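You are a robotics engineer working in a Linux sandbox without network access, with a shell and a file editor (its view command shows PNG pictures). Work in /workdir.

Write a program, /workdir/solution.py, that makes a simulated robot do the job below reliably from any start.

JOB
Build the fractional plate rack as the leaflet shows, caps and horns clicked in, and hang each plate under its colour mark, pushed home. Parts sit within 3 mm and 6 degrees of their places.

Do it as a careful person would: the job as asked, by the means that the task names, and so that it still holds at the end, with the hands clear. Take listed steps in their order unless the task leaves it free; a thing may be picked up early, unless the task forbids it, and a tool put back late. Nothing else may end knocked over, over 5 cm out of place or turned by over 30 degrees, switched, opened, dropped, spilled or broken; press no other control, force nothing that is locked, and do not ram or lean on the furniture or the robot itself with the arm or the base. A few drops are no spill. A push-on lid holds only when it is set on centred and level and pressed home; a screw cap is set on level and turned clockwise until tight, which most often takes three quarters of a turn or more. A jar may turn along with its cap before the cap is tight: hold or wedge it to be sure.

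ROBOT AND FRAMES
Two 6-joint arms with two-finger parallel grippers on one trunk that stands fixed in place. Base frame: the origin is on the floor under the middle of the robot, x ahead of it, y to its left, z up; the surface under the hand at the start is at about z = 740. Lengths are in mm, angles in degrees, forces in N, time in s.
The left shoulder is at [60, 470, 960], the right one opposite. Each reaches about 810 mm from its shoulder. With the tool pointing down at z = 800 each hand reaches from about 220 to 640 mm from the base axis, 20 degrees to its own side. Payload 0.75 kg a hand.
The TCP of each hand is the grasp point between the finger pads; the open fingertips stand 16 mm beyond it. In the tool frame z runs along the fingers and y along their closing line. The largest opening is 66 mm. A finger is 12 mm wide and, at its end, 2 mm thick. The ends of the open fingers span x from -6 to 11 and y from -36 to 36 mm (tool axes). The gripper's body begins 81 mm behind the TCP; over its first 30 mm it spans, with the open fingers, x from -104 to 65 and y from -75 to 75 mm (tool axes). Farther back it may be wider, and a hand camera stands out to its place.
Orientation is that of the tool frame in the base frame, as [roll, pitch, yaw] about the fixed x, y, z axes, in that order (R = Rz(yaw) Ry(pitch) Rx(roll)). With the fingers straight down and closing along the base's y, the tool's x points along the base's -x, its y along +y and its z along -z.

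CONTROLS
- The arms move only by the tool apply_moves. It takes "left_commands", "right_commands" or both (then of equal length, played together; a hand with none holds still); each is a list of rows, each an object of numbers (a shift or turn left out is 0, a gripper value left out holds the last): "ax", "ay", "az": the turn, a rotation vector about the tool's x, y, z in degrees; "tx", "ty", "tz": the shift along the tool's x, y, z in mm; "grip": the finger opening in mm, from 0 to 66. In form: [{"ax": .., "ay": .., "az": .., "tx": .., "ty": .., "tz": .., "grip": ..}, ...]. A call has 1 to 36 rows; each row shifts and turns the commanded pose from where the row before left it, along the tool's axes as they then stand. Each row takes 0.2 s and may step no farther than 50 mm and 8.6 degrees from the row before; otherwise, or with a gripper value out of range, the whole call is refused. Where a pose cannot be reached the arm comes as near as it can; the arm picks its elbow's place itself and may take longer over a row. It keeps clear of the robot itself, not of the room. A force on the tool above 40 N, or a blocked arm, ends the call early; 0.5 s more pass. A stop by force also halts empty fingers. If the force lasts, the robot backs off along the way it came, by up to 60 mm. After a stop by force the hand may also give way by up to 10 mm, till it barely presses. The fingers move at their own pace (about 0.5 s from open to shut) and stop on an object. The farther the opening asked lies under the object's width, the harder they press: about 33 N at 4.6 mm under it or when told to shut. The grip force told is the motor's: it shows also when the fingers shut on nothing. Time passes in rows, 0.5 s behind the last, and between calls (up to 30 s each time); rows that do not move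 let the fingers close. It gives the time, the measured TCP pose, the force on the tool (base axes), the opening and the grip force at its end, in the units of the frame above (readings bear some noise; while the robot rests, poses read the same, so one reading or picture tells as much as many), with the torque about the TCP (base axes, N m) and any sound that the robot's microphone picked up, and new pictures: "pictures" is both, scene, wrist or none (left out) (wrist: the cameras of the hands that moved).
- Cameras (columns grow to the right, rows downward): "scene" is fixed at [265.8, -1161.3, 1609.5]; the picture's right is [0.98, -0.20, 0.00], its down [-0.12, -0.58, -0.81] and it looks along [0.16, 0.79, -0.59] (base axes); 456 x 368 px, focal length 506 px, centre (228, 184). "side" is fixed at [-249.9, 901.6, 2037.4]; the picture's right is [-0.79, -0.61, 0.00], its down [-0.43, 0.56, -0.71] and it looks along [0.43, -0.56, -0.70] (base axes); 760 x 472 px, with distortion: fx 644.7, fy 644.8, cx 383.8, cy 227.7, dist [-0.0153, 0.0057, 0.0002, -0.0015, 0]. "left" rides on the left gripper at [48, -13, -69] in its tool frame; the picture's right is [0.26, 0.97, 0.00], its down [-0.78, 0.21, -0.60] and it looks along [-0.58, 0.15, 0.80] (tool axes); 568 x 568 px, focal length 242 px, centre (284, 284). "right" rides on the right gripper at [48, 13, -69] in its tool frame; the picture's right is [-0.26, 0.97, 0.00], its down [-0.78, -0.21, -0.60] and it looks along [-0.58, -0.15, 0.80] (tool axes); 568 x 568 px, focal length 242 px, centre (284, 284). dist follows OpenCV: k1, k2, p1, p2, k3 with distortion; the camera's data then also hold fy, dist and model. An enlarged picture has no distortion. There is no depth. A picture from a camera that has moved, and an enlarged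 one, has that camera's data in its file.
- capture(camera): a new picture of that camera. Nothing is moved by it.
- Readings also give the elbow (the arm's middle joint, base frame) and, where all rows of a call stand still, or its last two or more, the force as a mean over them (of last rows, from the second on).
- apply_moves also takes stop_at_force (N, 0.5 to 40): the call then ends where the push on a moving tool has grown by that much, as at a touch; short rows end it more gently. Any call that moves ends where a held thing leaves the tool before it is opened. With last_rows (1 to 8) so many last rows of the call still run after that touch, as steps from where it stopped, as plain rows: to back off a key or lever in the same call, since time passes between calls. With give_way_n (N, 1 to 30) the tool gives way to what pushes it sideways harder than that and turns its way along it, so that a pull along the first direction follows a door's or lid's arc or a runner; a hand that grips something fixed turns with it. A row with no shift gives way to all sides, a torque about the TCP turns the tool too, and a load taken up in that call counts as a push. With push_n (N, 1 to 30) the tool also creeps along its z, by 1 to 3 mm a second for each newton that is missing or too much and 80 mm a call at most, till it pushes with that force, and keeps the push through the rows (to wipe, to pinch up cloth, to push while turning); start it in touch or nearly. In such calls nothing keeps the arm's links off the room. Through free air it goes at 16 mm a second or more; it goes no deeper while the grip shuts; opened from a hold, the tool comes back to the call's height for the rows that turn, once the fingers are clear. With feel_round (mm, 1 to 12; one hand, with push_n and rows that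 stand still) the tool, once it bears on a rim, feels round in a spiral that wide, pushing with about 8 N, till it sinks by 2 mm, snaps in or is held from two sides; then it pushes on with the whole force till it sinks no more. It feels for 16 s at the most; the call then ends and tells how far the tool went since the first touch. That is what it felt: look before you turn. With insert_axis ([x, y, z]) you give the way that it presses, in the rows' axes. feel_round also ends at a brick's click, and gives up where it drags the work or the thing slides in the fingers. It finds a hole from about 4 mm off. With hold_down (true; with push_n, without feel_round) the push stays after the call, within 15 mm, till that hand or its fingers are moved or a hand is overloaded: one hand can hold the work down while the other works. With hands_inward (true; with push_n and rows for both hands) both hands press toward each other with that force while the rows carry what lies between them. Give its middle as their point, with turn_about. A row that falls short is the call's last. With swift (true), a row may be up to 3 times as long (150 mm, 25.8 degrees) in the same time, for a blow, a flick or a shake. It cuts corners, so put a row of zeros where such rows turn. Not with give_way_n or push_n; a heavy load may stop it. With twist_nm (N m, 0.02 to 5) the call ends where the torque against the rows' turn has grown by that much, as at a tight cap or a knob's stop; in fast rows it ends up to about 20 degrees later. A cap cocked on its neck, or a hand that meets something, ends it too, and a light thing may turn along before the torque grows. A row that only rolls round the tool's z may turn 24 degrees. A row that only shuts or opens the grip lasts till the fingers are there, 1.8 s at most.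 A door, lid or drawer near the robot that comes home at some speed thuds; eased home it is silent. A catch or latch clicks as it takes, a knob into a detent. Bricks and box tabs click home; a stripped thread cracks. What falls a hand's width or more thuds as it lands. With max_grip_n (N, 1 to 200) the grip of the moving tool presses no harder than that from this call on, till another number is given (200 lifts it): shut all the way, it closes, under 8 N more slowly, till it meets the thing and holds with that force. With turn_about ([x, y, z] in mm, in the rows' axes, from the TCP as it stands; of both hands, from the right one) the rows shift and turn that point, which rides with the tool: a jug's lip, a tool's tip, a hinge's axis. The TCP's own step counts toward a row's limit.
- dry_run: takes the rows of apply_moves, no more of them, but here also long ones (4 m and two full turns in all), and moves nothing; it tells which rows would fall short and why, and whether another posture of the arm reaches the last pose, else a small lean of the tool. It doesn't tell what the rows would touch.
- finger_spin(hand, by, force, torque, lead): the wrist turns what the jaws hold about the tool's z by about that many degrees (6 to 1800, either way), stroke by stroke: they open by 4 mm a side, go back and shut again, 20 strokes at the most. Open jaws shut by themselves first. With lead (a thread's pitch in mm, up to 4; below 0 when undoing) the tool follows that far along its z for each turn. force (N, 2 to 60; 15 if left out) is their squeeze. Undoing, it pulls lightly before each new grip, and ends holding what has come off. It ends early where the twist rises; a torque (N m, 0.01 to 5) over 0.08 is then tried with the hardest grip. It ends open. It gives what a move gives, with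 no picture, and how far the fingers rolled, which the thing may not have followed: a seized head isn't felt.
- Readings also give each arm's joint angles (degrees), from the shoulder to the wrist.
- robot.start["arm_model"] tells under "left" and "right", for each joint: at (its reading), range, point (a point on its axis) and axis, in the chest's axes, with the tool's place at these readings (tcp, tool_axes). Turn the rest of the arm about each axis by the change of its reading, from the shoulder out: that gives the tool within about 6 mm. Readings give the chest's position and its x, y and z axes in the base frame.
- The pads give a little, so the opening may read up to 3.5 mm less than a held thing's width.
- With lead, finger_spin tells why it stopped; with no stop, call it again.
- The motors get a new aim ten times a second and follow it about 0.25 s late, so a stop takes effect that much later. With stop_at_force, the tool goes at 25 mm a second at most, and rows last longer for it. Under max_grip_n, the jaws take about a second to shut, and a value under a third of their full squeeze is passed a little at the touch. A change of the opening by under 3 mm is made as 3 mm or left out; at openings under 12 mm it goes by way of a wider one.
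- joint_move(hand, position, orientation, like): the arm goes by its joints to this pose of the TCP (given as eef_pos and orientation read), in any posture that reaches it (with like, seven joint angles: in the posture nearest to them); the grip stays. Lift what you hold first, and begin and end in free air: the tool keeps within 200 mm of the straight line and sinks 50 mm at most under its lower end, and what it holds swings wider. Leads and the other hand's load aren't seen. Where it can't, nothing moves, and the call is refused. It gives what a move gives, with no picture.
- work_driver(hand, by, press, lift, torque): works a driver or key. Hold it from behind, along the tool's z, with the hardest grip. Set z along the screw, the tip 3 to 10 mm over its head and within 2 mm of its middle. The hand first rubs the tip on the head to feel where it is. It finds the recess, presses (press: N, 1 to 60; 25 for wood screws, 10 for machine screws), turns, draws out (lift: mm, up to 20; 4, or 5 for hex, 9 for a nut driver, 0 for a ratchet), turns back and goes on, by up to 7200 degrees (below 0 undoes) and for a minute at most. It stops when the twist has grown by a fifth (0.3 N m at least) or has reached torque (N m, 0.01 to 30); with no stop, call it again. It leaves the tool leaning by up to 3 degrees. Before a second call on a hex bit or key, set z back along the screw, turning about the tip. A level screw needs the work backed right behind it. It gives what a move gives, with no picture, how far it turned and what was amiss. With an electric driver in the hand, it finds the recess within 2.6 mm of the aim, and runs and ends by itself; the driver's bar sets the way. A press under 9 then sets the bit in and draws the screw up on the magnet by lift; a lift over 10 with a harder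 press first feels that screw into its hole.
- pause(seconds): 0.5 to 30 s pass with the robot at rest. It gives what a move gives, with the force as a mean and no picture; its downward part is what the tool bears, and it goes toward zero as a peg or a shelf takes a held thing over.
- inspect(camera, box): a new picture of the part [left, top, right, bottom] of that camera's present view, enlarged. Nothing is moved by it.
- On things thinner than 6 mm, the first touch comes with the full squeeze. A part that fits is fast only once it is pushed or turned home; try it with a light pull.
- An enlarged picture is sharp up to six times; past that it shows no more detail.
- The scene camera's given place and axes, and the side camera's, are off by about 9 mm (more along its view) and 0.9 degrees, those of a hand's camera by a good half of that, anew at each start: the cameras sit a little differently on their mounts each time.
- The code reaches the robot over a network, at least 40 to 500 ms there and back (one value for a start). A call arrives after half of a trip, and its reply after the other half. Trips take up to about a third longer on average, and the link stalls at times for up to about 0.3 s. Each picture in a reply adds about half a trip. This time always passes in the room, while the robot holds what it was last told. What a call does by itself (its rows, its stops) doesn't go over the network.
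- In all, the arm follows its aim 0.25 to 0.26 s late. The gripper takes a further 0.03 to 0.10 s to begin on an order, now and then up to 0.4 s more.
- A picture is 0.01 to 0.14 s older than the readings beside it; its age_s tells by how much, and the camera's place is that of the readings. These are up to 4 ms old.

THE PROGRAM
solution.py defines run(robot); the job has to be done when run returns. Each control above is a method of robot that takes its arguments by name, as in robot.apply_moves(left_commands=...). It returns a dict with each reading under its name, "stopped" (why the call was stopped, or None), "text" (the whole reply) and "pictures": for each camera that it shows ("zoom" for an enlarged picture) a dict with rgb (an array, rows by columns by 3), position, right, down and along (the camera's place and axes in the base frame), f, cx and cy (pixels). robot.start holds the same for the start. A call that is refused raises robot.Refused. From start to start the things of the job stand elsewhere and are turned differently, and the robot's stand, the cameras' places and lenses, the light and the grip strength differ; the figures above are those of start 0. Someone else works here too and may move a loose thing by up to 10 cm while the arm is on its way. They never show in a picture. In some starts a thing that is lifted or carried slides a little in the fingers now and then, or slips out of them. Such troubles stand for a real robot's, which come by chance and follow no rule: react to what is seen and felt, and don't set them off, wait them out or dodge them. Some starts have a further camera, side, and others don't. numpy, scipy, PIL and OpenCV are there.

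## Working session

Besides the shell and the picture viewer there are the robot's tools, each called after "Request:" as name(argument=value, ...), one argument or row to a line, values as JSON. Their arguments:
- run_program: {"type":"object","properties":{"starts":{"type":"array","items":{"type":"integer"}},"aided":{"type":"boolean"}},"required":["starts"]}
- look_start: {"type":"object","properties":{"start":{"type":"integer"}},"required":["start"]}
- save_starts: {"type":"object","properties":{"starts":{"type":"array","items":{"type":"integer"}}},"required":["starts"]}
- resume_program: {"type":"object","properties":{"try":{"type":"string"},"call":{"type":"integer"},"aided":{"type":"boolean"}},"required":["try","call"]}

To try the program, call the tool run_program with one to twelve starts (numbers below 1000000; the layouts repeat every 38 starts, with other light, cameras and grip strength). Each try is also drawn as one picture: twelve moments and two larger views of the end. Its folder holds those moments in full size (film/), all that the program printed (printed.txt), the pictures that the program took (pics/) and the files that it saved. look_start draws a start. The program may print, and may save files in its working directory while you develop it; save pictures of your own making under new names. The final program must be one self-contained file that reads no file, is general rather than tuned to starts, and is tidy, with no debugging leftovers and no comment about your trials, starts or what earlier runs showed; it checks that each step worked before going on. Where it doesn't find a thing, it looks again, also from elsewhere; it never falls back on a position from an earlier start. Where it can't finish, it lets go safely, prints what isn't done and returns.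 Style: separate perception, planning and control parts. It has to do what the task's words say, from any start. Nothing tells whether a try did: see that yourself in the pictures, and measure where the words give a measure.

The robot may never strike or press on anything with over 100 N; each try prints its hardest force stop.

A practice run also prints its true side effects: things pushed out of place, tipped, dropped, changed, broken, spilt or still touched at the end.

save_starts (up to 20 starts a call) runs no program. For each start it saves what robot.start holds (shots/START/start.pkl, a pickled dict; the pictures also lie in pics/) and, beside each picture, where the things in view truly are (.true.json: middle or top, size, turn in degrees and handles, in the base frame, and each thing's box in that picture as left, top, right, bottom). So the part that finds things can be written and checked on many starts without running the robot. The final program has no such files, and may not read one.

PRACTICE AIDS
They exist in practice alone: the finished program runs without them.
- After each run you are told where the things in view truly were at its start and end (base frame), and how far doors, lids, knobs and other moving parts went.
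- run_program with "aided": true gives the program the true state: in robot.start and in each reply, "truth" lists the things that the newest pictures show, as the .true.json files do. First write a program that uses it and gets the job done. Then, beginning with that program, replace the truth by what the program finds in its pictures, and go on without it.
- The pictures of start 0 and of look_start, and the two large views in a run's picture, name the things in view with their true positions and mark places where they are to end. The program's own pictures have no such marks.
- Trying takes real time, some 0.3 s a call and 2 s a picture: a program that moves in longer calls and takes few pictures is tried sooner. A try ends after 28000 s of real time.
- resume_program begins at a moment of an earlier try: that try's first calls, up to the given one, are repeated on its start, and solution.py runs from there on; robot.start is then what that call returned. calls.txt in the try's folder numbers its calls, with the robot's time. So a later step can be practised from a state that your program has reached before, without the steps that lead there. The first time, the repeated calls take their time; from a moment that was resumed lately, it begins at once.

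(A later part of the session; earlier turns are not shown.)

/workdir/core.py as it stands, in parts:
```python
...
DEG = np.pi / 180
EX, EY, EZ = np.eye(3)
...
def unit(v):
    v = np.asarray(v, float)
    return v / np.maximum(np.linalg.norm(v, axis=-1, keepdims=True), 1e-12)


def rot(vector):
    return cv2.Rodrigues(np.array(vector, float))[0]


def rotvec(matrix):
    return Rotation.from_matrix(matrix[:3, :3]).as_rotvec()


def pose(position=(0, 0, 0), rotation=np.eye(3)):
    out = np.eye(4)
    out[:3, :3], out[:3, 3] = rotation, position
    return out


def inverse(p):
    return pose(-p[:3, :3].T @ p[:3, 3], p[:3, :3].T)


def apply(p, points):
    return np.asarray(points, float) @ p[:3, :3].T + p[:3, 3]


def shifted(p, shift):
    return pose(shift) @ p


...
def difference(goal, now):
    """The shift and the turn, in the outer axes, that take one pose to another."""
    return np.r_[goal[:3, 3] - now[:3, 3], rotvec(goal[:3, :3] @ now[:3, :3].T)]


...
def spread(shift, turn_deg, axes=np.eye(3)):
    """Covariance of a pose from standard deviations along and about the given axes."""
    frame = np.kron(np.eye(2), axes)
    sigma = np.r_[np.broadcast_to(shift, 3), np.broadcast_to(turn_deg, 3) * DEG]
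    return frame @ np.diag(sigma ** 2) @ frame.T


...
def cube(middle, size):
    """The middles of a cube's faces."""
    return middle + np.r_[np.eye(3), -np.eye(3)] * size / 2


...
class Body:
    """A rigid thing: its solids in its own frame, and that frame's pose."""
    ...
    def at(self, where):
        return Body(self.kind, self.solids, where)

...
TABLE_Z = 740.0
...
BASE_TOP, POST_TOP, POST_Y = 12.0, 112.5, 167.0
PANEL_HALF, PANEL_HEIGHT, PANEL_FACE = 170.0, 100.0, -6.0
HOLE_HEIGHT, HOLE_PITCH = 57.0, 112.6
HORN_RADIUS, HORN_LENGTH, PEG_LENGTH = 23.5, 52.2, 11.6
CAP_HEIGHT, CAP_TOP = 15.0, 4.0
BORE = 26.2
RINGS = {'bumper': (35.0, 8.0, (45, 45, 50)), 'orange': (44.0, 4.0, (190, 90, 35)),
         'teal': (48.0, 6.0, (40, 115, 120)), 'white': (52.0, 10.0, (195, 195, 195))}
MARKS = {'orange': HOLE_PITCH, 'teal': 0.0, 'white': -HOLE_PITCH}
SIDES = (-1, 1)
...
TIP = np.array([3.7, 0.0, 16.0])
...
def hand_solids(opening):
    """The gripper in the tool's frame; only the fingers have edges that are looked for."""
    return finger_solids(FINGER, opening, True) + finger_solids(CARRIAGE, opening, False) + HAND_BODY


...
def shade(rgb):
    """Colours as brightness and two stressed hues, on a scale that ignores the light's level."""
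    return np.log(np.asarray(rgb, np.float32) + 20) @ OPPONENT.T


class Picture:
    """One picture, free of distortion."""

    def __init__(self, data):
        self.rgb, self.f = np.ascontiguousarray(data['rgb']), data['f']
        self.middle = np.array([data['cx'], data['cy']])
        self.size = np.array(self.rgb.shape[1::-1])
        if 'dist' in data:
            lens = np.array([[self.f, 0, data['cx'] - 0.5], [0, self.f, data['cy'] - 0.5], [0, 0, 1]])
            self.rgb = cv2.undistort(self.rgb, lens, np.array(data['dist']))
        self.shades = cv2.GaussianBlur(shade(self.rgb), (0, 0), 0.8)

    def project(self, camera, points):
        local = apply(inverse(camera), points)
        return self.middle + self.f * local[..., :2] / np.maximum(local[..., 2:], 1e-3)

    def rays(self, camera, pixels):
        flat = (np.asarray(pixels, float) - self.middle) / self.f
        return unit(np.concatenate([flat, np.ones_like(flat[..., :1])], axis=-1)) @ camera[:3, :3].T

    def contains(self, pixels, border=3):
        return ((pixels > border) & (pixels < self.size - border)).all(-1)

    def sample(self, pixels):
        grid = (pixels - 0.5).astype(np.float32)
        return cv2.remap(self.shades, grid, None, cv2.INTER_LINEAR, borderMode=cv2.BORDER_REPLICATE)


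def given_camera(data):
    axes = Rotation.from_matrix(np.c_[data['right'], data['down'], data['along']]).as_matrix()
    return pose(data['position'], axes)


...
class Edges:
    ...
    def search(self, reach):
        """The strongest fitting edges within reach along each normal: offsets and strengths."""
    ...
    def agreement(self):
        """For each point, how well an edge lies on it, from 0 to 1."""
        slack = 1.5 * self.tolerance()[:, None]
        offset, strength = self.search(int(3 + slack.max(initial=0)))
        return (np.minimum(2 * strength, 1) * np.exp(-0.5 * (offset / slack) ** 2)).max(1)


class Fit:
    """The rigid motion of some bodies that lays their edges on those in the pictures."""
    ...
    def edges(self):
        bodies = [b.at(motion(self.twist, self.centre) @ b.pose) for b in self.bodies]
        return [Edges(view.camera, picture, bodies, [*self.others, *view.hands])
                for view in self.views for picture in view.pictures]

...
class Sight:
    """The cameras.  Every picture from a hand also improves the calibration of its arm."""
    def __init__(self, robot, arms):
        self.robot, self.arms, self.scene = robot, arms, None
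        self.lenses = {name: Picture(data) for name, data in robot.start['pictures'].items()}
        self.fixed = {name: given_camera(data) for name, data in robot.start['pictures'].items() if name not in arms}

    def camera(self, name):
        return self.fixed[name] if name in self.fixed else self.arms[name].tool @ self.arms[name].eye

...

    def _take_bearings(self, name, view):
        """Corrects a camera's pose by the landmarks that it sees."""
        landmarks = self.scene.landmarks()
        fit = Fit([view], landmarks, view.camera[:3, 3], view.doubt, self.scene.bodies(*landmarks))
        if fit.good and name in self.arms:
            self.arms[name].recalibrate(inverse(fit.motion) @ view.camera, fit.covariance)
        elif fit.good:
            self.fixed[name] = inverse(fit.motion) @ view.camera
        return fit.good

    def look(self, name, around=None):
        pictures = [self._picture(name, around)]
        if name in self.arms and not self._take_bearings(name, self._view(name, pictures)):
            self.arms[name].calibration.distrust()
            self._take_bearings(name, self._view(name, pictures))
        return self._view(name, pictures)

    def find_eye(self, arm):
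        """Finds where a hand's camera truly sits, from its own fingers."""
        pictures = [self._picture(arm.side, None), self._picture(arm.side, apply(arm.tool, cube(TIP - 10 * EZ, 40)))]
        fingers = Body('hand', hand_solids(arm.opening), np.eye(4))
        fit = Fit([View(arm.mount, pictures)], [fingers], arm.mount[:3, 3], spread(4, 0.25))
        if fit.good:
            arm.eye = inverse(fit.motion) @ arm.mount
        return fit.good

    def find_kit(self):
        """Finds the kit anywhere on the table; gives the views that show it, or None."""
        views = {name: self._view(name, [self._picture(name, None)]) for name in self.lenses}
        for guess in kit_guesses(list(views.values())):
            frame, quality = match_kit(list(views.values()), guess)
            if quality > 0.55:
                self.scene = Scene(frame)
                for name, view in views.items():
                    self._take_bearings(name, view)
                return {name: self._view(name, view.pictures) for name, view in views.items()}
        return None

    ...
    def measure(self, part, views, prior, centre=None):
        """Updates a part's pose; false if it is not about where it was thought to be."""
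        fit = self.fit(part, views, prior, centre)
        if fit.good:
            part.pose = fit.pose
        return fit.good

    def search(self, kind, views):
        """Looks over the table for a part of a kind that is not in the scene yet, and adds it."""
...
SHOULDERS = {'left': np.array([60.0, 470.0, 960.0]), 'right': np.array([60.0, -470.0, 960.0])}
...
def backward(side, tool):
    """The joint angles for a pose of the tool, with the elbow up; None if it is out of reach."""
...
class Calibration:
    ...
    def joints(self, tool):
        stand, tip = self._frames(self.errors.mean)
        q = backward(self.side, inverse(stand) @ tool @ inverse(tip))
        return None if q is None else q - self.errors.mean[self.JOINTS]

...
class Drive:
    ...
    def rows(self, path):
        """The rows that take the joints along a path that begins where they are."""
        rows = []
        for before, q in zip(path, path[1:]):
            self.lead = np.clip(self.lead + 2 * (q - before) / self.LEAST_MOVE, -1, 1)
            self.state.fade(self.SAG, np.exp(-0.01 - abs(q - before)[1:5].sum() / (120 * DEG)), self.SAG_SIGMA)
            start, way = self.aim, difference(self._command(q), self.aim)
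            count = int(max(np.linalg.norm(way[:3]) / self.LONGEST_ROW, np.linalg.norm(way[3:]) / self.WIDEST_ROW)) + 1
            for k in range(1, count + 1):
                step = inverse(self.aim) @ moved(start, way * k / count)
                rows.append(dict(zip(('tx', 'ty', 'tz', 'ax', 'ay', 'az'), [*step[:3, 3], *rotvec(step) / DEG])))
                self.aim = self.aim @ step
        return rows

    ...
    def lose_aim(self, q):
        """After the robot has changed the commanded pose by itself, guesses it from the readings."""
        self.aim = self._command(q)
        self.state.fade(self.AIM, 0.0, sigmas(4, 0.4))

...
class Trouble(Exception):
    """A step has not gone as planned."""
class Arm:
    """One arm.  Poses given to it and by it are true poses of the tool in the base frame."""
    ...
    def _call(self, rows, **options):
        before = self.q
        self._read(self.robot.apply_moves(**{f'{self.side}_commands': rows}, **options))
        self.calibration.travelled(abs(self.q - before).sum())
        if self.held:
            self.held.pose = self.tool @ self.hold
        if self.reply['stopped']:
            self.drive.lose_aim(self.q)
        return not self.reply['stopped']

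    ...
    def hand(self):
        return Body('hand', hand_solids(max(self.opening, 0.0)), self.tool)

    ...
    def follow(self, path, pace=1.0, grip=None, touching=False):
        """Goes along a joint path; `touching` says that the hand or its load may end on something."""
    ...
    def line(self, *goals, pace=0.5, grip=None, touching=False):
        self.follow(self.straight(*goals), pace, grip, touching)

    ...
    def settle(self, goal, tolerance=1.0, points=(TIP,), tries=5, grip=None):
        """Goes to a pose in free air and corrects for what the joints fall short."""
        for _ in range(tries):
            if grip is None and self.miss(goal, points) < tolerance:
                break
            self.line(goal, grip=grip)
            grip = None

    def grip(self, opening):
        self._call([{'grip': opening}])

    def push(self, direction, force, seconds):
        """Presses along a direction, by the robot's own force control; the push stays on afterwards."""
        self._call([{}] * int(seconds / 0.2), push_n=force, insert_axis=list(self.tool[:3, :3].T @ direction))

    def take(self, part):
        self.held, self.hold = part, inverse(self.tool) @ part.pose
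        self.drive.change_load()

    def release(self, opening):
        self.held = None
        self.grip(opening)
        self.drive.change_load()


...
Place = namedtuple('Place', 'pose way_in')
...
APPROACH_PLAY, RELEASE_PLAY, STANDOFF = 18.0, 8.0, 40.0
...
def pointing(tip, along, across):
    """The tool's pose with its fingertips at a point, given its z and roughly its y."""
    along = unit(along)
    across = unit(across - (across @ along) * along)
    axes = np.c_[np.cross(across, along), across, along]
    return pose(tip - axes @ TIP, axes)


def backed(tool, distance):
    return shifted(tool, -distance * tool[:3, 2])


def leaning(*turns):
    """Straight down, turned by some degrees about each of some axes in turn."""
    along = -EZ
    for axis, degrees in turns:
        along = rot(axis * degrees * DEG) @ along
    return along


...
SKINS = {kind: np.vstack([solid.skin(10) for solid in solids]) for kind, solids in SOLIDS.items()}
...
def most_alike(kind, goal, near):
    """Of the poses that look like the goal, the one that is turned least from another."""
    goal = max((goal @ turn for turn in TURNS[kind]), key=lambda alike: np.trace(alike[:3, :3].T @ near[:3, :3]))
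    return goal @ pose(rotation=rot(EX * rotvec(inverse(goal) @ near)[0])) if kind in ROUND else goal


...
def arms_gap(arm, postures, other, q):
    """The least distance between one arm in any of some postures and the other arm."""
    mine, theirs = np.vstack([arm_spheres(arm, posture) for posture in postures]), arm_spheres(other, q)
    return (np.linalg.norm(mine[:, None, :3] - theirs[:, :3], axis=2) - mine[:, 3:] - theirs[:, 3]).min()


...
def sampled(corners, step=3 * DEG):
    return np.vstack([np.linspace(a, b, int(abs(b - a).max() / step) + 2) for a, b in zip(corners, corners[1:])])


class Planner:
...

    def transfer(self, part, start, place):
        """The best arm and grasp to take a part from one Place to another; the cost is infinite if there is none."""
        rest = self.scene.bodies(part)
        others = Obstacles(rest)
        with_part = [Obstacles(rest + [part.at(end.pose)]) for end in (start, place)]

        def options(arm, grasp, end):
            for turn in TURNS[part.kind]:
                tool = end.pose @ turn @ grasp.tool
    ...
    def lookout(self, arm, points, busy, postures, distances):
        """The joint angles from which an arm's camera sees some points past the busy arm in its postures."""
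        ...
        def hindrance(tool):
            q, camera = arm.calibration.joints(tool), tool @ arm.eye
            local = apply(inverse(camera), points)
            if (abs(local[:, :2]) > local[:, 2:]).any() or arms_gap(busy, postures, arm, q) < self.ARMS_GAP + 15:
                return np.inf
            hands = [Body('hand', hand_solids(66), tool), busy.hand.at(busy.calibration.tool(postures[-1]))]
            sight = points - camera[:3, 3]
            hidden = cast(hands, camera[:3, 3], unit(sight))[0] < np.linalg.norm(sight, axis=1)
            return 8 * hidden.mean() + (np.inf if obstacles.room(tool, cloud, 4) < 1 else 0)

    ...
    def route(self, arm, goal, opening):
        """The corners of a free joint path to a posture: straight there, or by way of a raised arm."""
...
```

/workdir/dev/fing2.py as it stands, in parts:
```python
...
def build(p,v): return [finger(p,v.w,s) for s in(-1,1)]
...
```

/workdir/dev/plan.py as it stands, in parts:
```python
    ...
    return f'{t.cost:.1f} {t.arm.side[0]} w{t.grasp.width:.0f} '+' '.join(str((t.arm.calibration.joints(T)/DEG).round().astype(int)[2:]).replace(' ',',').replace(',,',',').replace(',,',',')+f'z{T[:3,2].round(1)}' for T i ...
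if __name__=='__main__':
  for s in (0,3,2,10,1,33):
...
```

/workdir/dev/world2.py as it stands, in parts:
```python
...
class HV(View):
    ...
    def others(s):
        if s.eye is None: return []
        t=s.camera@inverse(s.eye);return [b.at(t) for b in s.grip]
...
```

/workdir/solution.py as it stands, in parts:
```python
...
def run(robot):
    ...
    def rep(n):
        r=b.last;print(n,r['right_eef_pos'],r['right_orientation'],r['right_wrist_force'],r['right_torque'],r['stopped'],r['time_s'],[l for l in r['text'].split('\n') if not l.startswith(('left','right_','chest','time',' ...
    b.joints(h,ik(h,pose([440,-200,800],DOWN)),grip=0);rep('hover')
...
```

```bash
cd /workdir; python3 - <<'E'
s=open('/workdir/parts/50_control.py').read()
a=s.index('    def push(self');b=s.index('    def take(self')
s=s[:a]+'''    def push(self, direction, force):
        """Presses along a direction by the robot's own force control, and eases off; true if it clicked."""
        axis, clicked = [float(v) for v in self.tool[:3, :3].T @ direction], False
        for newtons, rows in ((force, 20), (1, 15)):
            self._call([{}] * rows, push_n=newtons, insert_axis=axis)
            clicked = clicked or 'click' in self.reply['text']
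        self.drive.lose_aim(self.q)
        return clicked

'''+s[b:]
s=s.replace("[*step[:3, 3], *rotvec(step) / DEG]","XX")
open('/workdir/parts/50_control.py','w').write(s)
s=open('/workdir/parts/40_arm.py').read()
s=s.replace("[*step[:3, 3], *rotvec(step) / DEG])))","\n                                     np.r_[step[:3, 3], rotvec(step) / DEG].tolist())))").replace("'az'), \n","'az'),\n")
open('/workdir/parts/40_arm.py','w').write(s)
s=open('/workdir/parts/60_planning.py').read()
s=s.replace('''            hands = [Body('hand', hand_solids(66), tool)''','''            if min(arms_gap(busy, postures[:1], arm, way) for way in sampled([arm.q, q], 15 * DEG)) < self.ARMS_GAP:
                return np.inf
            hands = [Body('hand', hand_solids(66), tool)''')
open('/workdir/parts/60_planning.py','w').write(s)
E
cat > parts/70_handling.py <<'E'


# ======================================================================================
# Handling: the two arms at work, guided by the cameras
# ======================================================================================

class Moved(Trouble):
    """A part is not where it was last seen."""


class Worker:
    """Picks parts up, lines them up, puts them down and presses them."""

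    def __init__(self, robot):
        self.arms = {side: Arm(robot, side) for side in SHOULDERS}
        self.sight = Sight(robot, self.arms)
        self.scene = self.planner = None

    def other(self, arm):
        return next(other for other in self.arms.values() if other is not arm)

    @staticmethod
    def rest_posture(arm, y=450.0):
        return backward(arm.side, pointing([330, y * np.sign(SHOULDERS[arm.side][1]), 1010], leaning((EY, -10)), EY))

    def survey(self):
        """Finds the kit, first from one pair of lookouts and then from others."""
        for y in (260.0, 450.0, 160.0):
            for arm in self.arms.values():
                arm.follow([self.rest_posture(arm, y)], grip=66)
                if arm.eye is arm.mount:
                    self.sight.find_eye(arm)
            views = self.sight.find_kit()
            if views:
                self.scene, self.planner = self.sight.scene, Planner(self.sight.scene, self.arms)
                return views
        raise Trouble('the kit is nowhere to be seen')

    def travel(self, arm, goal, grip=None, onward=()):
        """Goes to a posture by a free route; the other arm makes way for that and for the onward poses."""
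        corners = self.planner.route(arm, goal, max(arm.opening, grip or 0))
        other = self.other(arm)
        postures = [*sampled(corners, 8 * DEG), *map(arm.calibration.joints, onward)]
        if arms_gap(arm, [q for q in postures if q is not None], other, other.q) < Planner.ARMS_GAP:
            other.follow(self.planner.route(other, self.rest_posture(other), other.opening)[1:])
        arm.follow(corners[1:], grip=grip)

    def travel_to(self, arm, tool, grip=None, onward=()):
        goal = arm.calibration.joints(tool)
        if goal is None:
            raise Trouble(f'the {arm.side} arm cannot reach there')
        self.travel(arm, goal, grip, onward)

    def watch(self, arm, points, onward, distances=(240, 300, 360)):
        """Has the other hand's camera watch some points; gives its name, or None if it cannot."""
        other = self.other(arm)
        postures = [q for q in (arm.q, *map(arm.calibration.joints, onward)) if q is not None]
        goal = self.planner.lookout(other, points, arm, postures, distances)
        if goal is None:
            return None
        if abs(goal - other.q).max() > DEG:
            other.follow(self.planner.route(other, goal, 66)[1:], grip=66)
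        return other.side

    def views_of(self, part, arm, watcher):
        """A part as the hand's own camera sees it, and enlarged as the watching one does."""
        views = [self.sight.look(arm.side)]
        if watcher:
            size = 2 * part.solids[0].radius + 90
            views.append(self.sight.look(watcher, cube(apply(part.pose, part.solids[0].centre), size)))
        return views

    def pick_up(self, part, plan):
        """Takes a part, looking at it afresh from two distances before the fingers go round it."""
        arm, grasp, relative = plan.arm, plan.grasp, inverse(part.pose) @ plan.pick
        part.firm = False
        self.travel_to(arm, backed(plan.pick, grasp.depth + STANDOFF), min(grasp.width + APPROACH_PLAY, 66),
                       [plan.pick])
        for shift, turn in ((4, 5), (1.5, 2)):
            prior = spread([shift, shift, 1], [1, 2, turn / 3 if part.kind == 'panel' else turn])
            if not self.sight.measure(part, [self.sight.look(arm.side)], prior):
                raise Moved(f'the {part.kind} is no longer where it was')
            arm.settle(backed(part.pose @ relative, grasp.depth + 2), 1.5)
        arm.line(part.pose @ relative)
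        arm.settle(part.pose @ relative, 1.2, tries=2)
        arm.grip(0)
        if not grasp.width - 4.5 < arm.opening < grasp.width + 2.5:
            raise Moved(f'the fingers did not close on the {part.kind}')
        arm.take(part)
        arm.line(shifted(arm.tool, part.way_out))

    def measure_load(self, arm, watcher):
        """Finds how the part lies in the hand."""
        part = arm.held
        views = self.views_of(part, arm, watcher)
        for scale in (1, 3):
            if self.sight.measure(part, views, scale ** 2 * spread([2.5, 1.5, 2.5], [2.5, 5, 2], arm.tool[:3, :3]),
                                  apply(arm.tool, TIP)):
                arm.hold = inverse(arm.tool) @ part.pose
                return
        raise Trouble(f'the {part.kind} is not to be seen in the hand')

    @staticmethod
    def tool_for(arm, goal):
        """The pose of the tool that puts its load at a goal."""
        return most_alike(arm.held.kind, goal, arm.held.pose) @ inverse(arm.hold)

    def line_up(self, arm, watcher, goal, points, tolerance):
        """Brings some points of the load to where they lie in a goal pose, by sight."""
        for _ in range(3):
            self.measure_load(arm, watcher)
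            tool, in_hand = self.tool_for(arm, goal), apply(arm.hold, points)
            miss = arm.miss(tool, in_hand)
            arm.settle(tool, tolerance, in_hand)
            if miss < 8:
                return

    def carry(self, arm, plan, place):
        """Carries the load to where its way in begins; gives the camera that watches there."""
        self.travel_to(arm, shifted(plan.place, -place.way_in), onward=[plan.place])
        part = arm.held
        points = apply(shifted(place.pose, -place.way_in / 2), SKINS[part.kind][::len(SKINS[part.kind]) // 25])
        return self.watch(arm, points, [plan.place], (330, 390) if part.kind == 'panel' else (240, 300, 360))

    def let_go(self, arm, grasp):
        arm.release(min(grasp.width + RELEASE_PLAY, 66))
        arm.line(backed(arm.tool, grasp.depth + STANDOFF))

    def press(self, part, point, way_in, force=None):
        """Pushes a part with shut fingertips: with a force if one is given, else a little past the point."""
        plan = self.planner.press(part, point, way_in, 25 if force else 45)
        if plan is None:
            raise Trouble(f'neither hand can press the {part.kind}')
        arm, tool = plan
        start, direction = shifted(tool, -way_in), unit(way_in)
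        self.travel_to(arm, shifted(start, -15 * direction), 0, [tool])
        self.sight.look(arm.side)
        arm.settle(start, 1.5)
        arm.line(shifted(tool, (2 if force else 7) * direction), touching=True)
        clicked = bool(force) and arm.push(direction, force)
        arm.line(shifted(start, -15 * direction))
        return arm, clicked
E
cat > parts/80_job.py <<'E'


# ======================================================================================
# The job: the leaflet's steps
# ======================================================================================

CLICK_FORCE = 28.0


class Step:
    """One part to be brought to its seat.  The subclasses say where that is and how the part goes in."""

    kind = None

    def __init__(self, worker, name, rack):
        self.worker, self.name, self.rack, self.part = worker, name, rack, None

    @property
    def frame(self):
        return self.worker.scene.frame

    def direction(self, axis):
        return self.frame[:3, :3] @ axis

    def offset(self):
        """How far the part lies from its seat, along the kit's axes, and by how much it is turned."""
        seat = most_alike(self.kind, self.seat, self.part.pose)
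        way = difference(self.part.pose, seat)
        return way[:3] @ self.frame[:3, :3], np.linalg.norm(way[3:])


class PanelStep(Step):
    """The panel slides down between the posts."""

    kind = 'panel'
    CORNERS = np.array([(0, s * PANEL_HALF, 0) for s in SIDES])

    @property
    def seat(self):
        return self.frame @ pose([0, 0, BASE_TOP])

    @property
    def place(self):
        return Place(self.seat, self.direction(-(POST_TOP - BASE_TOP + 16) * EZ))

    def insert(self, arm, watcher):
        """One corner goes in first and finds its post's web, which leaves all the play for the other."""
        end = np.sign(SHOULDERS[arm.side][1])

        def slanted(first, second, gap):
            tilt = rot(EX * end * (first - second) / (2 * PANEL_HALF))
            return self.frame @ pose([0, end * (1 - gap), POST_TOP + (first + second) / 2], tilt)

        def go(*poses):
            arm.line(*(self.worker.tool_for(arm, goal) for goal in poses), pace=0.2, touching=True)

        self.worker.line_up(arm, watcher, slanted(14, 20, 4), self.CORNERS, 2.0)
        self.worker.line_up(arm, watcher, slanted(4, 19, 4), self.CORNERS, 0.9)
        go(slanted(-9, 6, 4), slanted(-9, 6, -1))
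        go(slanted(-14, -6, -0.5), slanted(-25, -25, 0.5))
        self.worker.measure_load(arm, watcher)
        if apply(arm.held.pose, self.CORNERS)[:, 2].max() > TABLE_Z + POST_TOP - 15:
            raise Trouble('the panel has caught on a post')
        go(shifted(self.seat, -2 * EZ))

    def press(self):
        return self.worker.press(self.part, apply(self.seat, PANEL_HEIGHT * EZ), -(self.offset()[0][2] + 15) * EZ, 10)


class CapStep(Step):
    """A cap goes astride a post and clicks."""

    kind = 'cap'
    FEET = np.array([(s * 12.5, 0, CAP_TOP - CAP_HEIGHT) for s in SIDES])

    def __init__(self, worker, name, rack, y):
        super().__init__(worker, name, rack)
        self.y = y

    @property
    def seat(self):
        return self.frame @ pose([0, self.y, POST_TOP])

    @property
    def place(self):
        return Place(self.seat, -28 * EZ)

    def insert(self, arm, watcher):
        self.worker.line_up(arm, watcher, shifted(self.seat, 15 * EZ), self.FEET, 0.6)
        arm.line(self.worker.tool_for(arm, shifted(self.seat, -EZ)), pace=0.15, touching=True)
        if self.offset()[0][2] > 6:
            raise Trouble('the cap has caught on the post')
        arm.push(-EZ, CLICK_FORCE)

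    def press(self):
        return self.worker.press(self.part, apply(self.seat, CAP_TOP * EZ), -20 * EZ, CLICK_FORCE)


class HornStep(Step):
    """A horn's peg goes into a hole of the panel and clicks."""

    kind = 'horn'
    ENDS = np.array([(-HORN_LENGTH / 4, 0, 0), (HORN_LENGTH / 2 + PEG_LENGTH, 0, 0)])

    def __init__(self, worker, name, rack, mark):
        super().__init__(worker, name, rack)
        self.mark = mark

    @property
    def seat(self):
        return self.rack.hole(self.mark) @ pose([-HORN_LENGTH / 2, 0, 0])

    @property
    def place(self):
        return Place(self.seat, self.direction((PEG_LENGTH + 16) * EX))

    def insert(self, arm, watcher):
        inward = self.direction(EX)
        self.worker.line_up(arm, watcher, shifted(self.seat, -(PEG_LENGTH + 4) * inward), self.ENDS, 0.8)
        arm.line(self.worker.tool_for(arm, shifted(self.seat, 2 * inward)), pace=0.15, touching=True)
        if self.offset()[0][0] < 4 - PEG_LENGTH:
            raise Trouble('the peg has missed its hole')
        arm.push(inward, CLICK_FORCE)

    def press(self):
        return self.worker.press(self.part, apply(self.seat, -HORN_LENGTH / 2 * EX), self.direction(22 * EX),
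                                 CLICK_FORCE)


class RingStep(Step):
    """A bumper or a plate is hung on a horn, in front of what hangs there, and pushed home."""

    def __init__(self, worker, name, rack, kind, mark, stack):
        super().__init__(worker, name, rack)
        self.kind, self.mark, self.stack, self.thickness = kind, mark, stack, RINGS[kind][1]

    @property
    def seat(self):
        return self.rack.hole(self.mark) @ pose([-self.stack - self.thickness / 2, 0, HORN_RADIUS - BORE])

    @property
    def place(self):
        free = HORN_LENGTH - self.stack
        gap = min(18, free - self.thickness - 7)
        return Place(shifted(self.seat, self.direction([-gap, 0, BORE - HORN_RADIUS])),
                     self.direction((free - gap + 12) * EX))

    def insert(self, arm, watcher):
        place = self.place
        self.worker.line_up(arm, watcher, shifted(place.pose, -place.way_in + self.direction(5 * EX)),
                            np.zeros((1, 3)), 1.2)
        arm.line(self.worker.tool_for(arm, place.pose), pace=0.25, touching=True)
        if np.linalg.norm(arm.held.position - place.pose[:3, 3]) > 5:
            raise Trouble(f'the {self.kind} has caught on the horn')
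        arm.line(self.worker.tool_for(arm, shifted(place.pose, -2 * EZ)), pace=0.25, touching=True)

    def press(self):
        face = self.rack.hole(self.mark) @ pose([-self.stack - self.thickness, 0, 0])
        return self.worker.press(self.part, apply(face, 31 * EZ), self.direction((10 - self.offset()[0][0]) * EX))


class Rack:
    """The leaflet's steps in their order."""

    def __init__(self, worker):
        self.worker = worker
        self.steps = [PanelStep(worker, 'the panel', self)]
        self.steps += [CapStep(worker, f'the {side} cap', self, y) for side, y in (('left', POST_Y), ('right', -POST_Y))]
        self.steps += [HornStep(worker, f'the horn under the {mark} mark', self, mark) for mark in MARKS]
        self.steps += [RingStep(worker, f'the bumper under the {mark} mark', self, 'bumper', mark, 0) for mark in MARKS]
        for mark, count in (('orange', 4), ('teal', 4), ('white', 2)):
            self.steps += [RingStep(worker, f'{mark} plate {k + 1}', self, mark, mark,
                                    RINGS['bumper'][1] + k * RINGS[mark][1]) for k in range(count)]

    def hole(self, mark):
        return self.steps[0].part.pose @ pose([PANEL_FACE, MARKS[mark], HOLE_HEIGHT])

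    def prepare(self):
        worker = self.worker
        views = worker.survey()
        panel = worker.scene.parts[0]
        guesses = [panel.at(shifted(panel.pose, [x, 0, z])) for x, z in [(0, 0)] + [(x, -6) for x in range(-50, 70, 20)]]
        worker.scene.parts.remove(panel)
        fit = max((worker.sight.fit(guess, list(views.values()), spread([8, 10, 1], [0.3, 0.5, 4])) for guess in guesses),
                  key=lambda fit: fit.score)
        panel.pose = fit.pose
        worker.scene.parts.append(panel)
        for _ in range(2):
            worker.sight.search('cap', views)

    def do(self, step):
        worker = self.worker
        free = [part for part in worker.scene.parts if part.kind == step.kind and not part.used]
        plans = [(worker.planner.transfer(part, Place(part.pose, -part.way_out), step.place), part) for part in free]
        plan, step.part = min(plans, key=lambda pair: pair[0].cost)
        if plan.arm is None:
            raise Trouble('no plan')
        part, arm = step.part, plan.arm
        part.used = True
        worker.pick_up(part, plan)
        watcher = worker.carry(arm, plan, step.place)
        step.insert(arm, watcher)
        worker.let_go(arm, plan.grasp)
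        for _ in range(3):
            worker.sight.measure(part, worker.views_of(part, arm, watcher), spread(3, 3))
            shift, turn = step.offset()
            if np.linalg.norm(shift) < 1.5 and turn < 3 * DEG:
                break
            arm, _ = step.press()
            part.pose = most_alike(part.kind, step.seat, part.pose)
            watcher = worker.watch(arm, apply(part.pose, SKINS[part.kind][::10]), [])
        part.firm = True


def run(robot):
    rack = Rack(Worker(robot))
    rack.prepare()
    for step in rack.steps:
        rack.do(step)
E
cat > dev/debug.py <<'E'

# ---------------- development only ----------------
import pickle, base64, sys, io, time, traceback, types
np.set_printoptions(precision=1, suppress=True, linewidth=250)
class D: calls=0; n=0; t=0; worker=None; truth=[]; robot=None; stop=None; state=None; save=True
def log(*a): print(f'[{D.calls} {D.t:.0f}s]',*a,flush=True)
def dd(x): return np.asarray(x)*[1,1,1,57.3,57.3,57.3]
class Spy:
    Refused=Exception
    def __init__(s,r): s.r=r;s.start=r.start
    def __getattr__(s,n):
        if n.startswith('__') or n=='r': raise AttributeError(n)
        f=getattr(s.r,n)
        def g(**k):
            rep=f(**k);D.calls+=1;D.t=rep.get('time_s',D.t)
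            if rep.get('truth'): D.truth=rep['truth']
            if n=='apply_moves':
                extra=[l for l in rep['text'].split('\n') if not l.startswith(('left_','right_','chest','time_s','right joints','left joints','truth'))]
                if extra: log('   TEXT',' | '.join(extra)[:300])
            return rep
        return g
    def __getstate__(s): return {}
def kit(p):
    return inverse(D.worker.scene.frame)@p
def truth_of(part):
    if not D.truth or D.worker.scene is None: return ''
    y0=min((-120,-70,-20,30),key=lambda y:abs(y-D.worker.scene.frame[1,3]));c=apply(kit(part.pose),[0,0,50] if part.kind=='panel' else [0,0,-3.5] if part.kind=='cap' else [0,0,0])
    L=[t for t in D.truth if part.kind in t['name']]
    if not L: return ''
    t=min(L,key=lambda t:np.linalg.norm(np.array(t['centre'])-[490,y0,740]-c));return f"err {c-(np.array(t['centre'])-[490,y0,740])} yaw {t.get('yaw')} tilt {t.get('tilt')}"
def shot(fit,name):
    if not D.save: return
    ims=[]
    for e in fit.edges():
        im=np.ascontiguousarray((255*(e.picture.rgb[:,:,::-1]/255.)**.75).astype(np.uint8))
        for p,k in zip(e.pixels,e.agreement()): cv2.circle(im,(int((p[0]-.5)*16),int((p[1]-.5)*16)),14,(0,255,0) if k>.4 else (0,0,255),-1,cv2.LINE_AA,4)
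        if im.shape[0]==im.shape[1]: im=im[::-1,::-1]
        ims.append(cv2.resize(im,(im.shape[1]*568//im.shape[0],568)))
    cv2.imwrite(f'd{D.calls:03d}_{name}.jpg',np.hstack(ims))
def wrap(cls,name,after=None,before=None):
    f=getattr(cls,name)
    def g(s,*a,**k):
        b=before(s,*a,**k) if before else None
        r=f(s,*a,**k)
        if after: after(s,r,b,*a,**k)
        return r
    setattr(cls,name,g)
_fi=Fit.__init__
def _init(s,*a,**k): _fi(s,*a,**k);D.fit=s
Fit.__init__=_init
def a_bear(s,r,b,name,view):
    f=D.fit;log(f'   bear {name} q{f.quality:.2f}/{f.support:.0f} {dd(f.twist)}'+('' if r else ' BAD'))
    if not r: shot(f,'bear')
wrap(Sight,'_take_bearings',a_bear)
def a_meas(s,r,b,part,views,*a,**k):
    f=D.fit;P=kit(f.pose);log(f'   meas {part.kind} q{f.quality:.2f}/{f.support:.0f} d{dd(f.twist)} sd{np.sqrt(np.diag(f.covariance))[:3]} at {P[:3,3]} r{rotvec(P)/DEG}',truth_of(part),'' if r else 'BAD');shot(f,part.kind)
    if D.save and not r: pickle.dump((part,views,a,k,s.scene),open(f'bad{D.calls:03d}.pkl','wb'))
wrap(Sight,'measure',a_meas)
wrap(Sight,'find_eye',lambda s,r,b,arm:log('eye',arm.side,round(D.fit.quality,2),dd(D.fit.twist)))
wrap(Sight,'find_kit',lambda s,r,b:log('kit',r and (s.scene.frame[:3,3],rotvec(s.scene.frame)/DEG)))
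wrap(Sight,'search',lambda s,r,b,kind,*a,**k:log('search',kind,r and (kit(r.pose)[:3,3],rotvec(kit(r.pose))/DEG,truth_of(r))))
def a_follow(s,r,b,path,pace=1,grip=None,touching=False):
    e=difference(s.tool,s.calibration.tool(path[-1]));log(f'  {s.side[0]} {"touch" if touching else "move"} {np.linalg.norm(s.tool[:3,3]-b):.0f} err {dd(e)} dq{((s.q-path[-1])/DEG*100).round().astype(int)} F{s.force} g{s.opening}')
wrap(Arm,'follow',a_follow,lambda s,*a,**k:s.tool[:3,3])
wrap(Arm,'grip',lambda s,r,b,o:log(f'  {s.side[0]} grip {o} -> {s.opening} {s.reply[s.side+"_grasp_force"]}N'))
_call=Arm._call
def call(s,rows,**k):
    T=s.tool;r=_call(s,rows,**k)
    if 'push_n' in k: log(f'  {s.side[0]} push {k["push_n"]} moved {dd(difference(s.tool,T))} F{s.force} g{s.opening}')
    return r
Arm._call=call
def a_plan(s,t,b,part,*a):
    if t.arm: log(f' plan {part.kind} {t.cost:.1f} {t.arm.side} w{t.grasp.width}',*[f'q{(t.arm.calibration.joints(T)/DEG).round().astype(int)} z{T[:3,2]}' for T in(t.pick,t.place)])
    else: log(' plan',part.kind,'none')
wrap(Planner,'transfer',a_plan)
wrap(Planner,'press',lambda s,r,b,*a:log(' press plan',r and (r[0].side,r[1][:3,2],r[1][:3,0])))
class Stop(BaseException): pass
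def b_do(s,step):
    k=s.steps.index(step);log('=== STEP',k,step.name)
    pickle.dump((D.calls,k,s),open(f'state{k:02d}.pkl','wb'))
    if D.stop is not None and k>=D.stop: raise Stop
wrap(Rack,'do',None,b_do)
_wi=Worker.__init__
def wi(s,r): D.worker=s;_wi(s,r)
Worker.__init__=wi
_mod=types.ModuleType('core');_mod.__dict__.update({k:v for k,v in globals().items() if not k.startswith('__')});sys.modules['core']=_mod
for _k,_v in list(globals().items()):
    if isinstance(_v,type) and _v.__module__==globals().get('__name__'): _v.__module__='core'
_run=run
def run(robot):
    spy=Spy(robot);Spy.Refused=robot.Refused
    try:
        if D.state is None: return _run(spy)
        import zlib
        D.calls,k,rack=pickle.loads(zlib.decompress(base64.b64decode(D.state)));D.worker=w=rack.worker;w.sight.robot=spy
        for a in w.arms.values(): a.robot=spy
        resume(rack,k)
    except Stop: log('stopped for practice')
    except Exception: traceback.print_exc(file=sys.stdout)
    finally: log('cpu',round(time.process_time()))
def resume(rack,k):
    for step in rack.steps[k:]: rack.do(step)
E
cat > dev/build.py <<'E'
"""build.py final | dev [stop_step] [run_dir step]"""
import sys,glob,base64,zlib,pickle
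src=''.join(open(f).read() for f in sorted(glob.glob('/workdir/parts/[0-9]*.py')))
open('/workdir/core.py','w').write(src)
if sys.argv[1]!='final':
    src+=open('/workdir/dev/debug.py').read()
    if len(sys.argv)>2: src+=f'D.stop={sys.argv[2]}\n'
    if len(sys.argv)>3:
        raw=open(f'/workdir/runs/{sys.argv[3]}/state{int(sys.argv[4]):02d}.pkl','rb').read()
        sys.path.insert(0,'/workdir');import core;core.Spy=type('Spy',(),{})
        print('resume at call',pickle.loads(raw)[0])
        src+=f'D.state={base64.b64encode(zlib.compress(raw))!r}\n'
open('/workdir/solution.py','w').write(src)
E
python3 - <<'E'
s=open('/workdir/parts/35_sight.py').read()
s=s.replace("self.lenses = {name: Picture(data) for","self.lenses = {name: Lens(data) for")
open('/workdir/parts/35_sight.py','w').write(s)
s=open('/workdir/parts/30_perception.py').read()
a=s.index('class Picture:');b=s.index('def given_camera')
s=s[:a]+'''class Lens:
    """How a camera maps points to pixels."""

    def __init__(self, data):
        self.f, self.middle = data['f'], np.array([data['cx'], data['cy']])
        self.size = np.array(data['rgb'].shape[1::-1])

    def project(self, camera, points):
        local = apply(inverse(camera), points)
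        return self.middle + self.f * local[..., :2] / np.maximum(local[..., 2:], 1e-3)

    def rays(self, camera, pixels):
        flat = (np.asarray(pixels, float) - self.middle) / self.f
        return unit(np.concatenate([flat, np.ones_like(flat[..., :1])], axis=-1)) @ camera[:3, :3].T

    def contains(self, pixels, border=3):
        return ((pixels > border) & (pixels < self.size - border)).all(-1)


class Picture(Lens):
    """One picture, free of distortion."""

    def __init__(self, data):
        super().__init__(data)
        self.rgb = np.ascontiguousarray(data['rgb'])
        if 'dist' in data:
            matrix = np.array([[self.f, 0, data['cx'] - 0.5], [0, self.f, data['cy'] - 0.5], [0, 0, 1]])
            self.rgb = cv2.undistort(self.rgb, matrix, np.array(data['dist']))
        self.shades = cv2.GaussianBlur(shade(self.rgb), (0, 0), 0.8)

    def sample(self, pixels):
        grid = (pixels - 0.5).astype(np.float32)
        return cv2.remap(self.shades, grid, None, cv2.INTER_LINEAR, borderMode=cv2.BORDER_REPLICATE)


'''+s[b:]
open('/workdir/parts/30_perception.py','w').write(s)
E
./py dev/build.py dev 3; ./py -c "import solution"
```

```text
(no output)
```

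Request:
run_program(
  starts=[0],
  aided=true,
)

```text
start 0: the program ran to its end; ended at 33 s after 21 calls; force stops 0; side effects: none; picture: runs/009_start0/film.png
truly, at the start (base frame, mm): plywood back panel middle [595.0, -120.0, 796.0], turned -90.0 degrees; rubber bumper middle [415.0, -512.0, 779.0], turned -90.0 degrees; orange eighth-kilo plate middle [415.0, 143.0, 788.0], turned -90.0 degrees; orange eighth-kilo plate middle [487.0, 143.0, 788.0], turned -90.0 degrees; orange eighth-kilo plate middle [451.0, 263.0, 788.0], turned -90.0 degrees; orange eighth-kilo plate middle [523.0, 263.0, 788.0], turned -90.0 degrees; rubber bumper middle [451.0, -512.0, 779.0], turned -90.0 degrees; teal quarter-kilo plate middle [451.0, 142.0, 792.0], turned -90.0 degrees; teal quarter-kilo plate middle [559.0, 142.0, 792.0], turned -90.0 degrees; teal quarter-kilo plate middle [415.0, 262.0, 792.0], turned -90.0 degrees; teal quarter-kilo plate middle [559.0, 262.0, 792.0], turned -90.0 degrees; rubber bumper middle [487.0, -512.0, 779.0], turned -90.0 degrees; white half-kilo plate middle [523.0, 142.0, 796.0], turned -90.0 degrees; white half-kilo plate middle [487.0, 262.0, 796.0], turned -90.0 degrees; channel cap middle [454.0, -352.0, 747.0], turned -42.0 degrees; channel cap middle [667.0, -331.0, 747.0], turned -62.0 degrees
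truly, at the end (base frame, mm): plywood back panel middle [595.0, -120.0, 796.0], turned -90.0 degrees; rubber bumper middle [415.0, -512.0, 779.0], turned -90.0 degrees; orange eighth-kilo plate middle [415.0, 143.0, 788.0], turned -90.0 degrees; orange eighth-kilo plate middle [487.0, 143.0, 788.0], turned -90.0 degrees; orange eighth-kilo plate middle [451.0, 263.0, 788.0], turned -90.0 degrees; orange eighth-kilo plate middle [523.0, 263.0, 788.0], turned -90.0 degrees; rubber bumper middle [451.0, -512.0, 779.0], turned -90.0 degrees; teal quarter-kilo plate middle [451.0, 142.0, 792.0], turned -90.0 degrees; teal quarter-kilo plate middle [559.0, 142.0, 792.0], turned -90.0 degrees; teal quarter-kilo plate middle [415.0, 262.0, 792.0], turned -90.0 degrees; teal quarter-kilo plate middle [559.0, 262.0, 792.0], turned -90.0 degrees; rubber bumper middle [487.0, -512.0, 779.0], turned -90.0 degrees; white half-kilo plate middle [523.0, 142.0, 796.0], turned -90.0 degrees; white half-kilo plate middle [487.0, 262.0, 796.0], turned -90.0 degrees; channel cap middle [454.0, -352.0, 747.0], turned -42.0 degrees; channel cap middle [667.0, -331.0, 747.0], turned -62.0 degrees
0.2] err [1.3 0.5 0.6] yaw -90.0 tilt 90 
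[15 25s]   r move 35 err [ 1.5 -0.4 -0.5  0.1  0.   0.2] dq[-15  47 -78  11  42 -17] F[-9.4 -4.1  1.5] g30.0
[16 26s]   r move 5 err [-0.4 -1.5 -4.9 -0.2  0.7 -0.2] dq[-14  52 -16   4  30  28] F[14.3  5.5 -2. ] g30.0
[17 28s]   r move 3 err [-2.4 -2.1 -7.4 -0.6  0.8  0.2] dq[ -5  44  37 -20  25  -9] F[ 4.3  0.8 -3.2] g30.0
[18 29s]   r move 10 err [ 1.1  1.   1.6  0.2 -0.4  0. ] dq[  3  -4 -14  10 -26 -14] F[ 4.5  1.6 -4.2] g30.0
[19 30s]   r move 4 err [-1.5 -0.8 -0.5 -0.4  0.4  0.3] dq[  2   5 -15 -28  62  11] F[1.6 0.6 0. ] g30.0
[20 30s]    bear right q0.88/206 [-0.1 -0.5 -0.4  0.2  0.   0. ]
[20 30s]    meas panel q0.81/488 d[ 0.2 -0.   1.4 -0.  -0.1  0.1] sd[0.2 1.2 0.6] at [106.7   0.6   8. ] r[ 0.2 -0.4  0.3] err [1.4 0.5 2. ] yaw -90.0 tilt 90 
[21 33s]   r move 3 err [ 0.3 -2.7 -2.3 -1.  -0.5  0.8] dq[   0   15  -14 -100   25  -57] F[-1.9 -0.3 -2.7] g30.0
Traceback (most recent call last):
  File "solution.py", line 1859, in run
    if D.state is None: return _run(spy)
                               ~~~~^^^^^
  File "solution.py", line 1766, in run
    rack.do(step)
    ~~~~~~~^^^^^^
  File "solution.py", line 1810, in g
    r=f(s,*a,**k)
  File "solution.py", line 1747, in do
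    worker.pick_up(part, plan)
    ~~~~~~~~~~~~~~^^^^^^^^^^^^
  File "solution.py", line 1488, in pick_up
    arm.settle(backed(part.pose @ relative, grasp.depth + 2), 1.5)
    ~~~~~~~~~~^^^^^^^^^^^^^^^^^^^^^^^^^^^^^^^^^^^^^^^^^^^^^^^^^^^^
  File "solution.py", line 1093, in settle
    self.line(goal, grip=grip)
    ~~~~~~~~~^^^^^^^^^^^^^^^^^
  File "solution.py", line 1082, in line
    self.follow(self.straight(*goals), pace, grip, touching)
    ~~~~~~~~~~~^^^^^^^^^^^^^^^^^^^^^^^^^^^^^^^^^^^^^^^^^^^^^
  File "solution.py", line 1810, in g
    r=f(s,*a,**k)
  File "solution.py", line 1072, in follow
    rows = self.drive.rows(self._timed(path, pace))
  File "solution.py", line 965, in rows
    np.r_[step[:3, 3], rotvec(step) / DEG].tolist())))
                       ~~~~~~^^^^^^
  File "solution.py", line 33, in rotvec
    return Rotation.from_matrix(matrix[:3, :3]).as_rotvec()
           ~~~~~~~~~~~~~~~~~~~~^^^^^^^^^^^^^^^^
  File "scipy/spatial/transform/_rotation.pyx", line 1143, in scipy.spatial.transform._rotation.Rotation.from_matrix
ValueError: Non-positive determinant (left-handed or null coordinate frame) in rotation matrix 0: [[ 3144.5    60.9 10763.4]
 [   60.9     1.2   208.5]
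 [10763.9   208.3 36844.5]].
[21 33s] cpu 8
```

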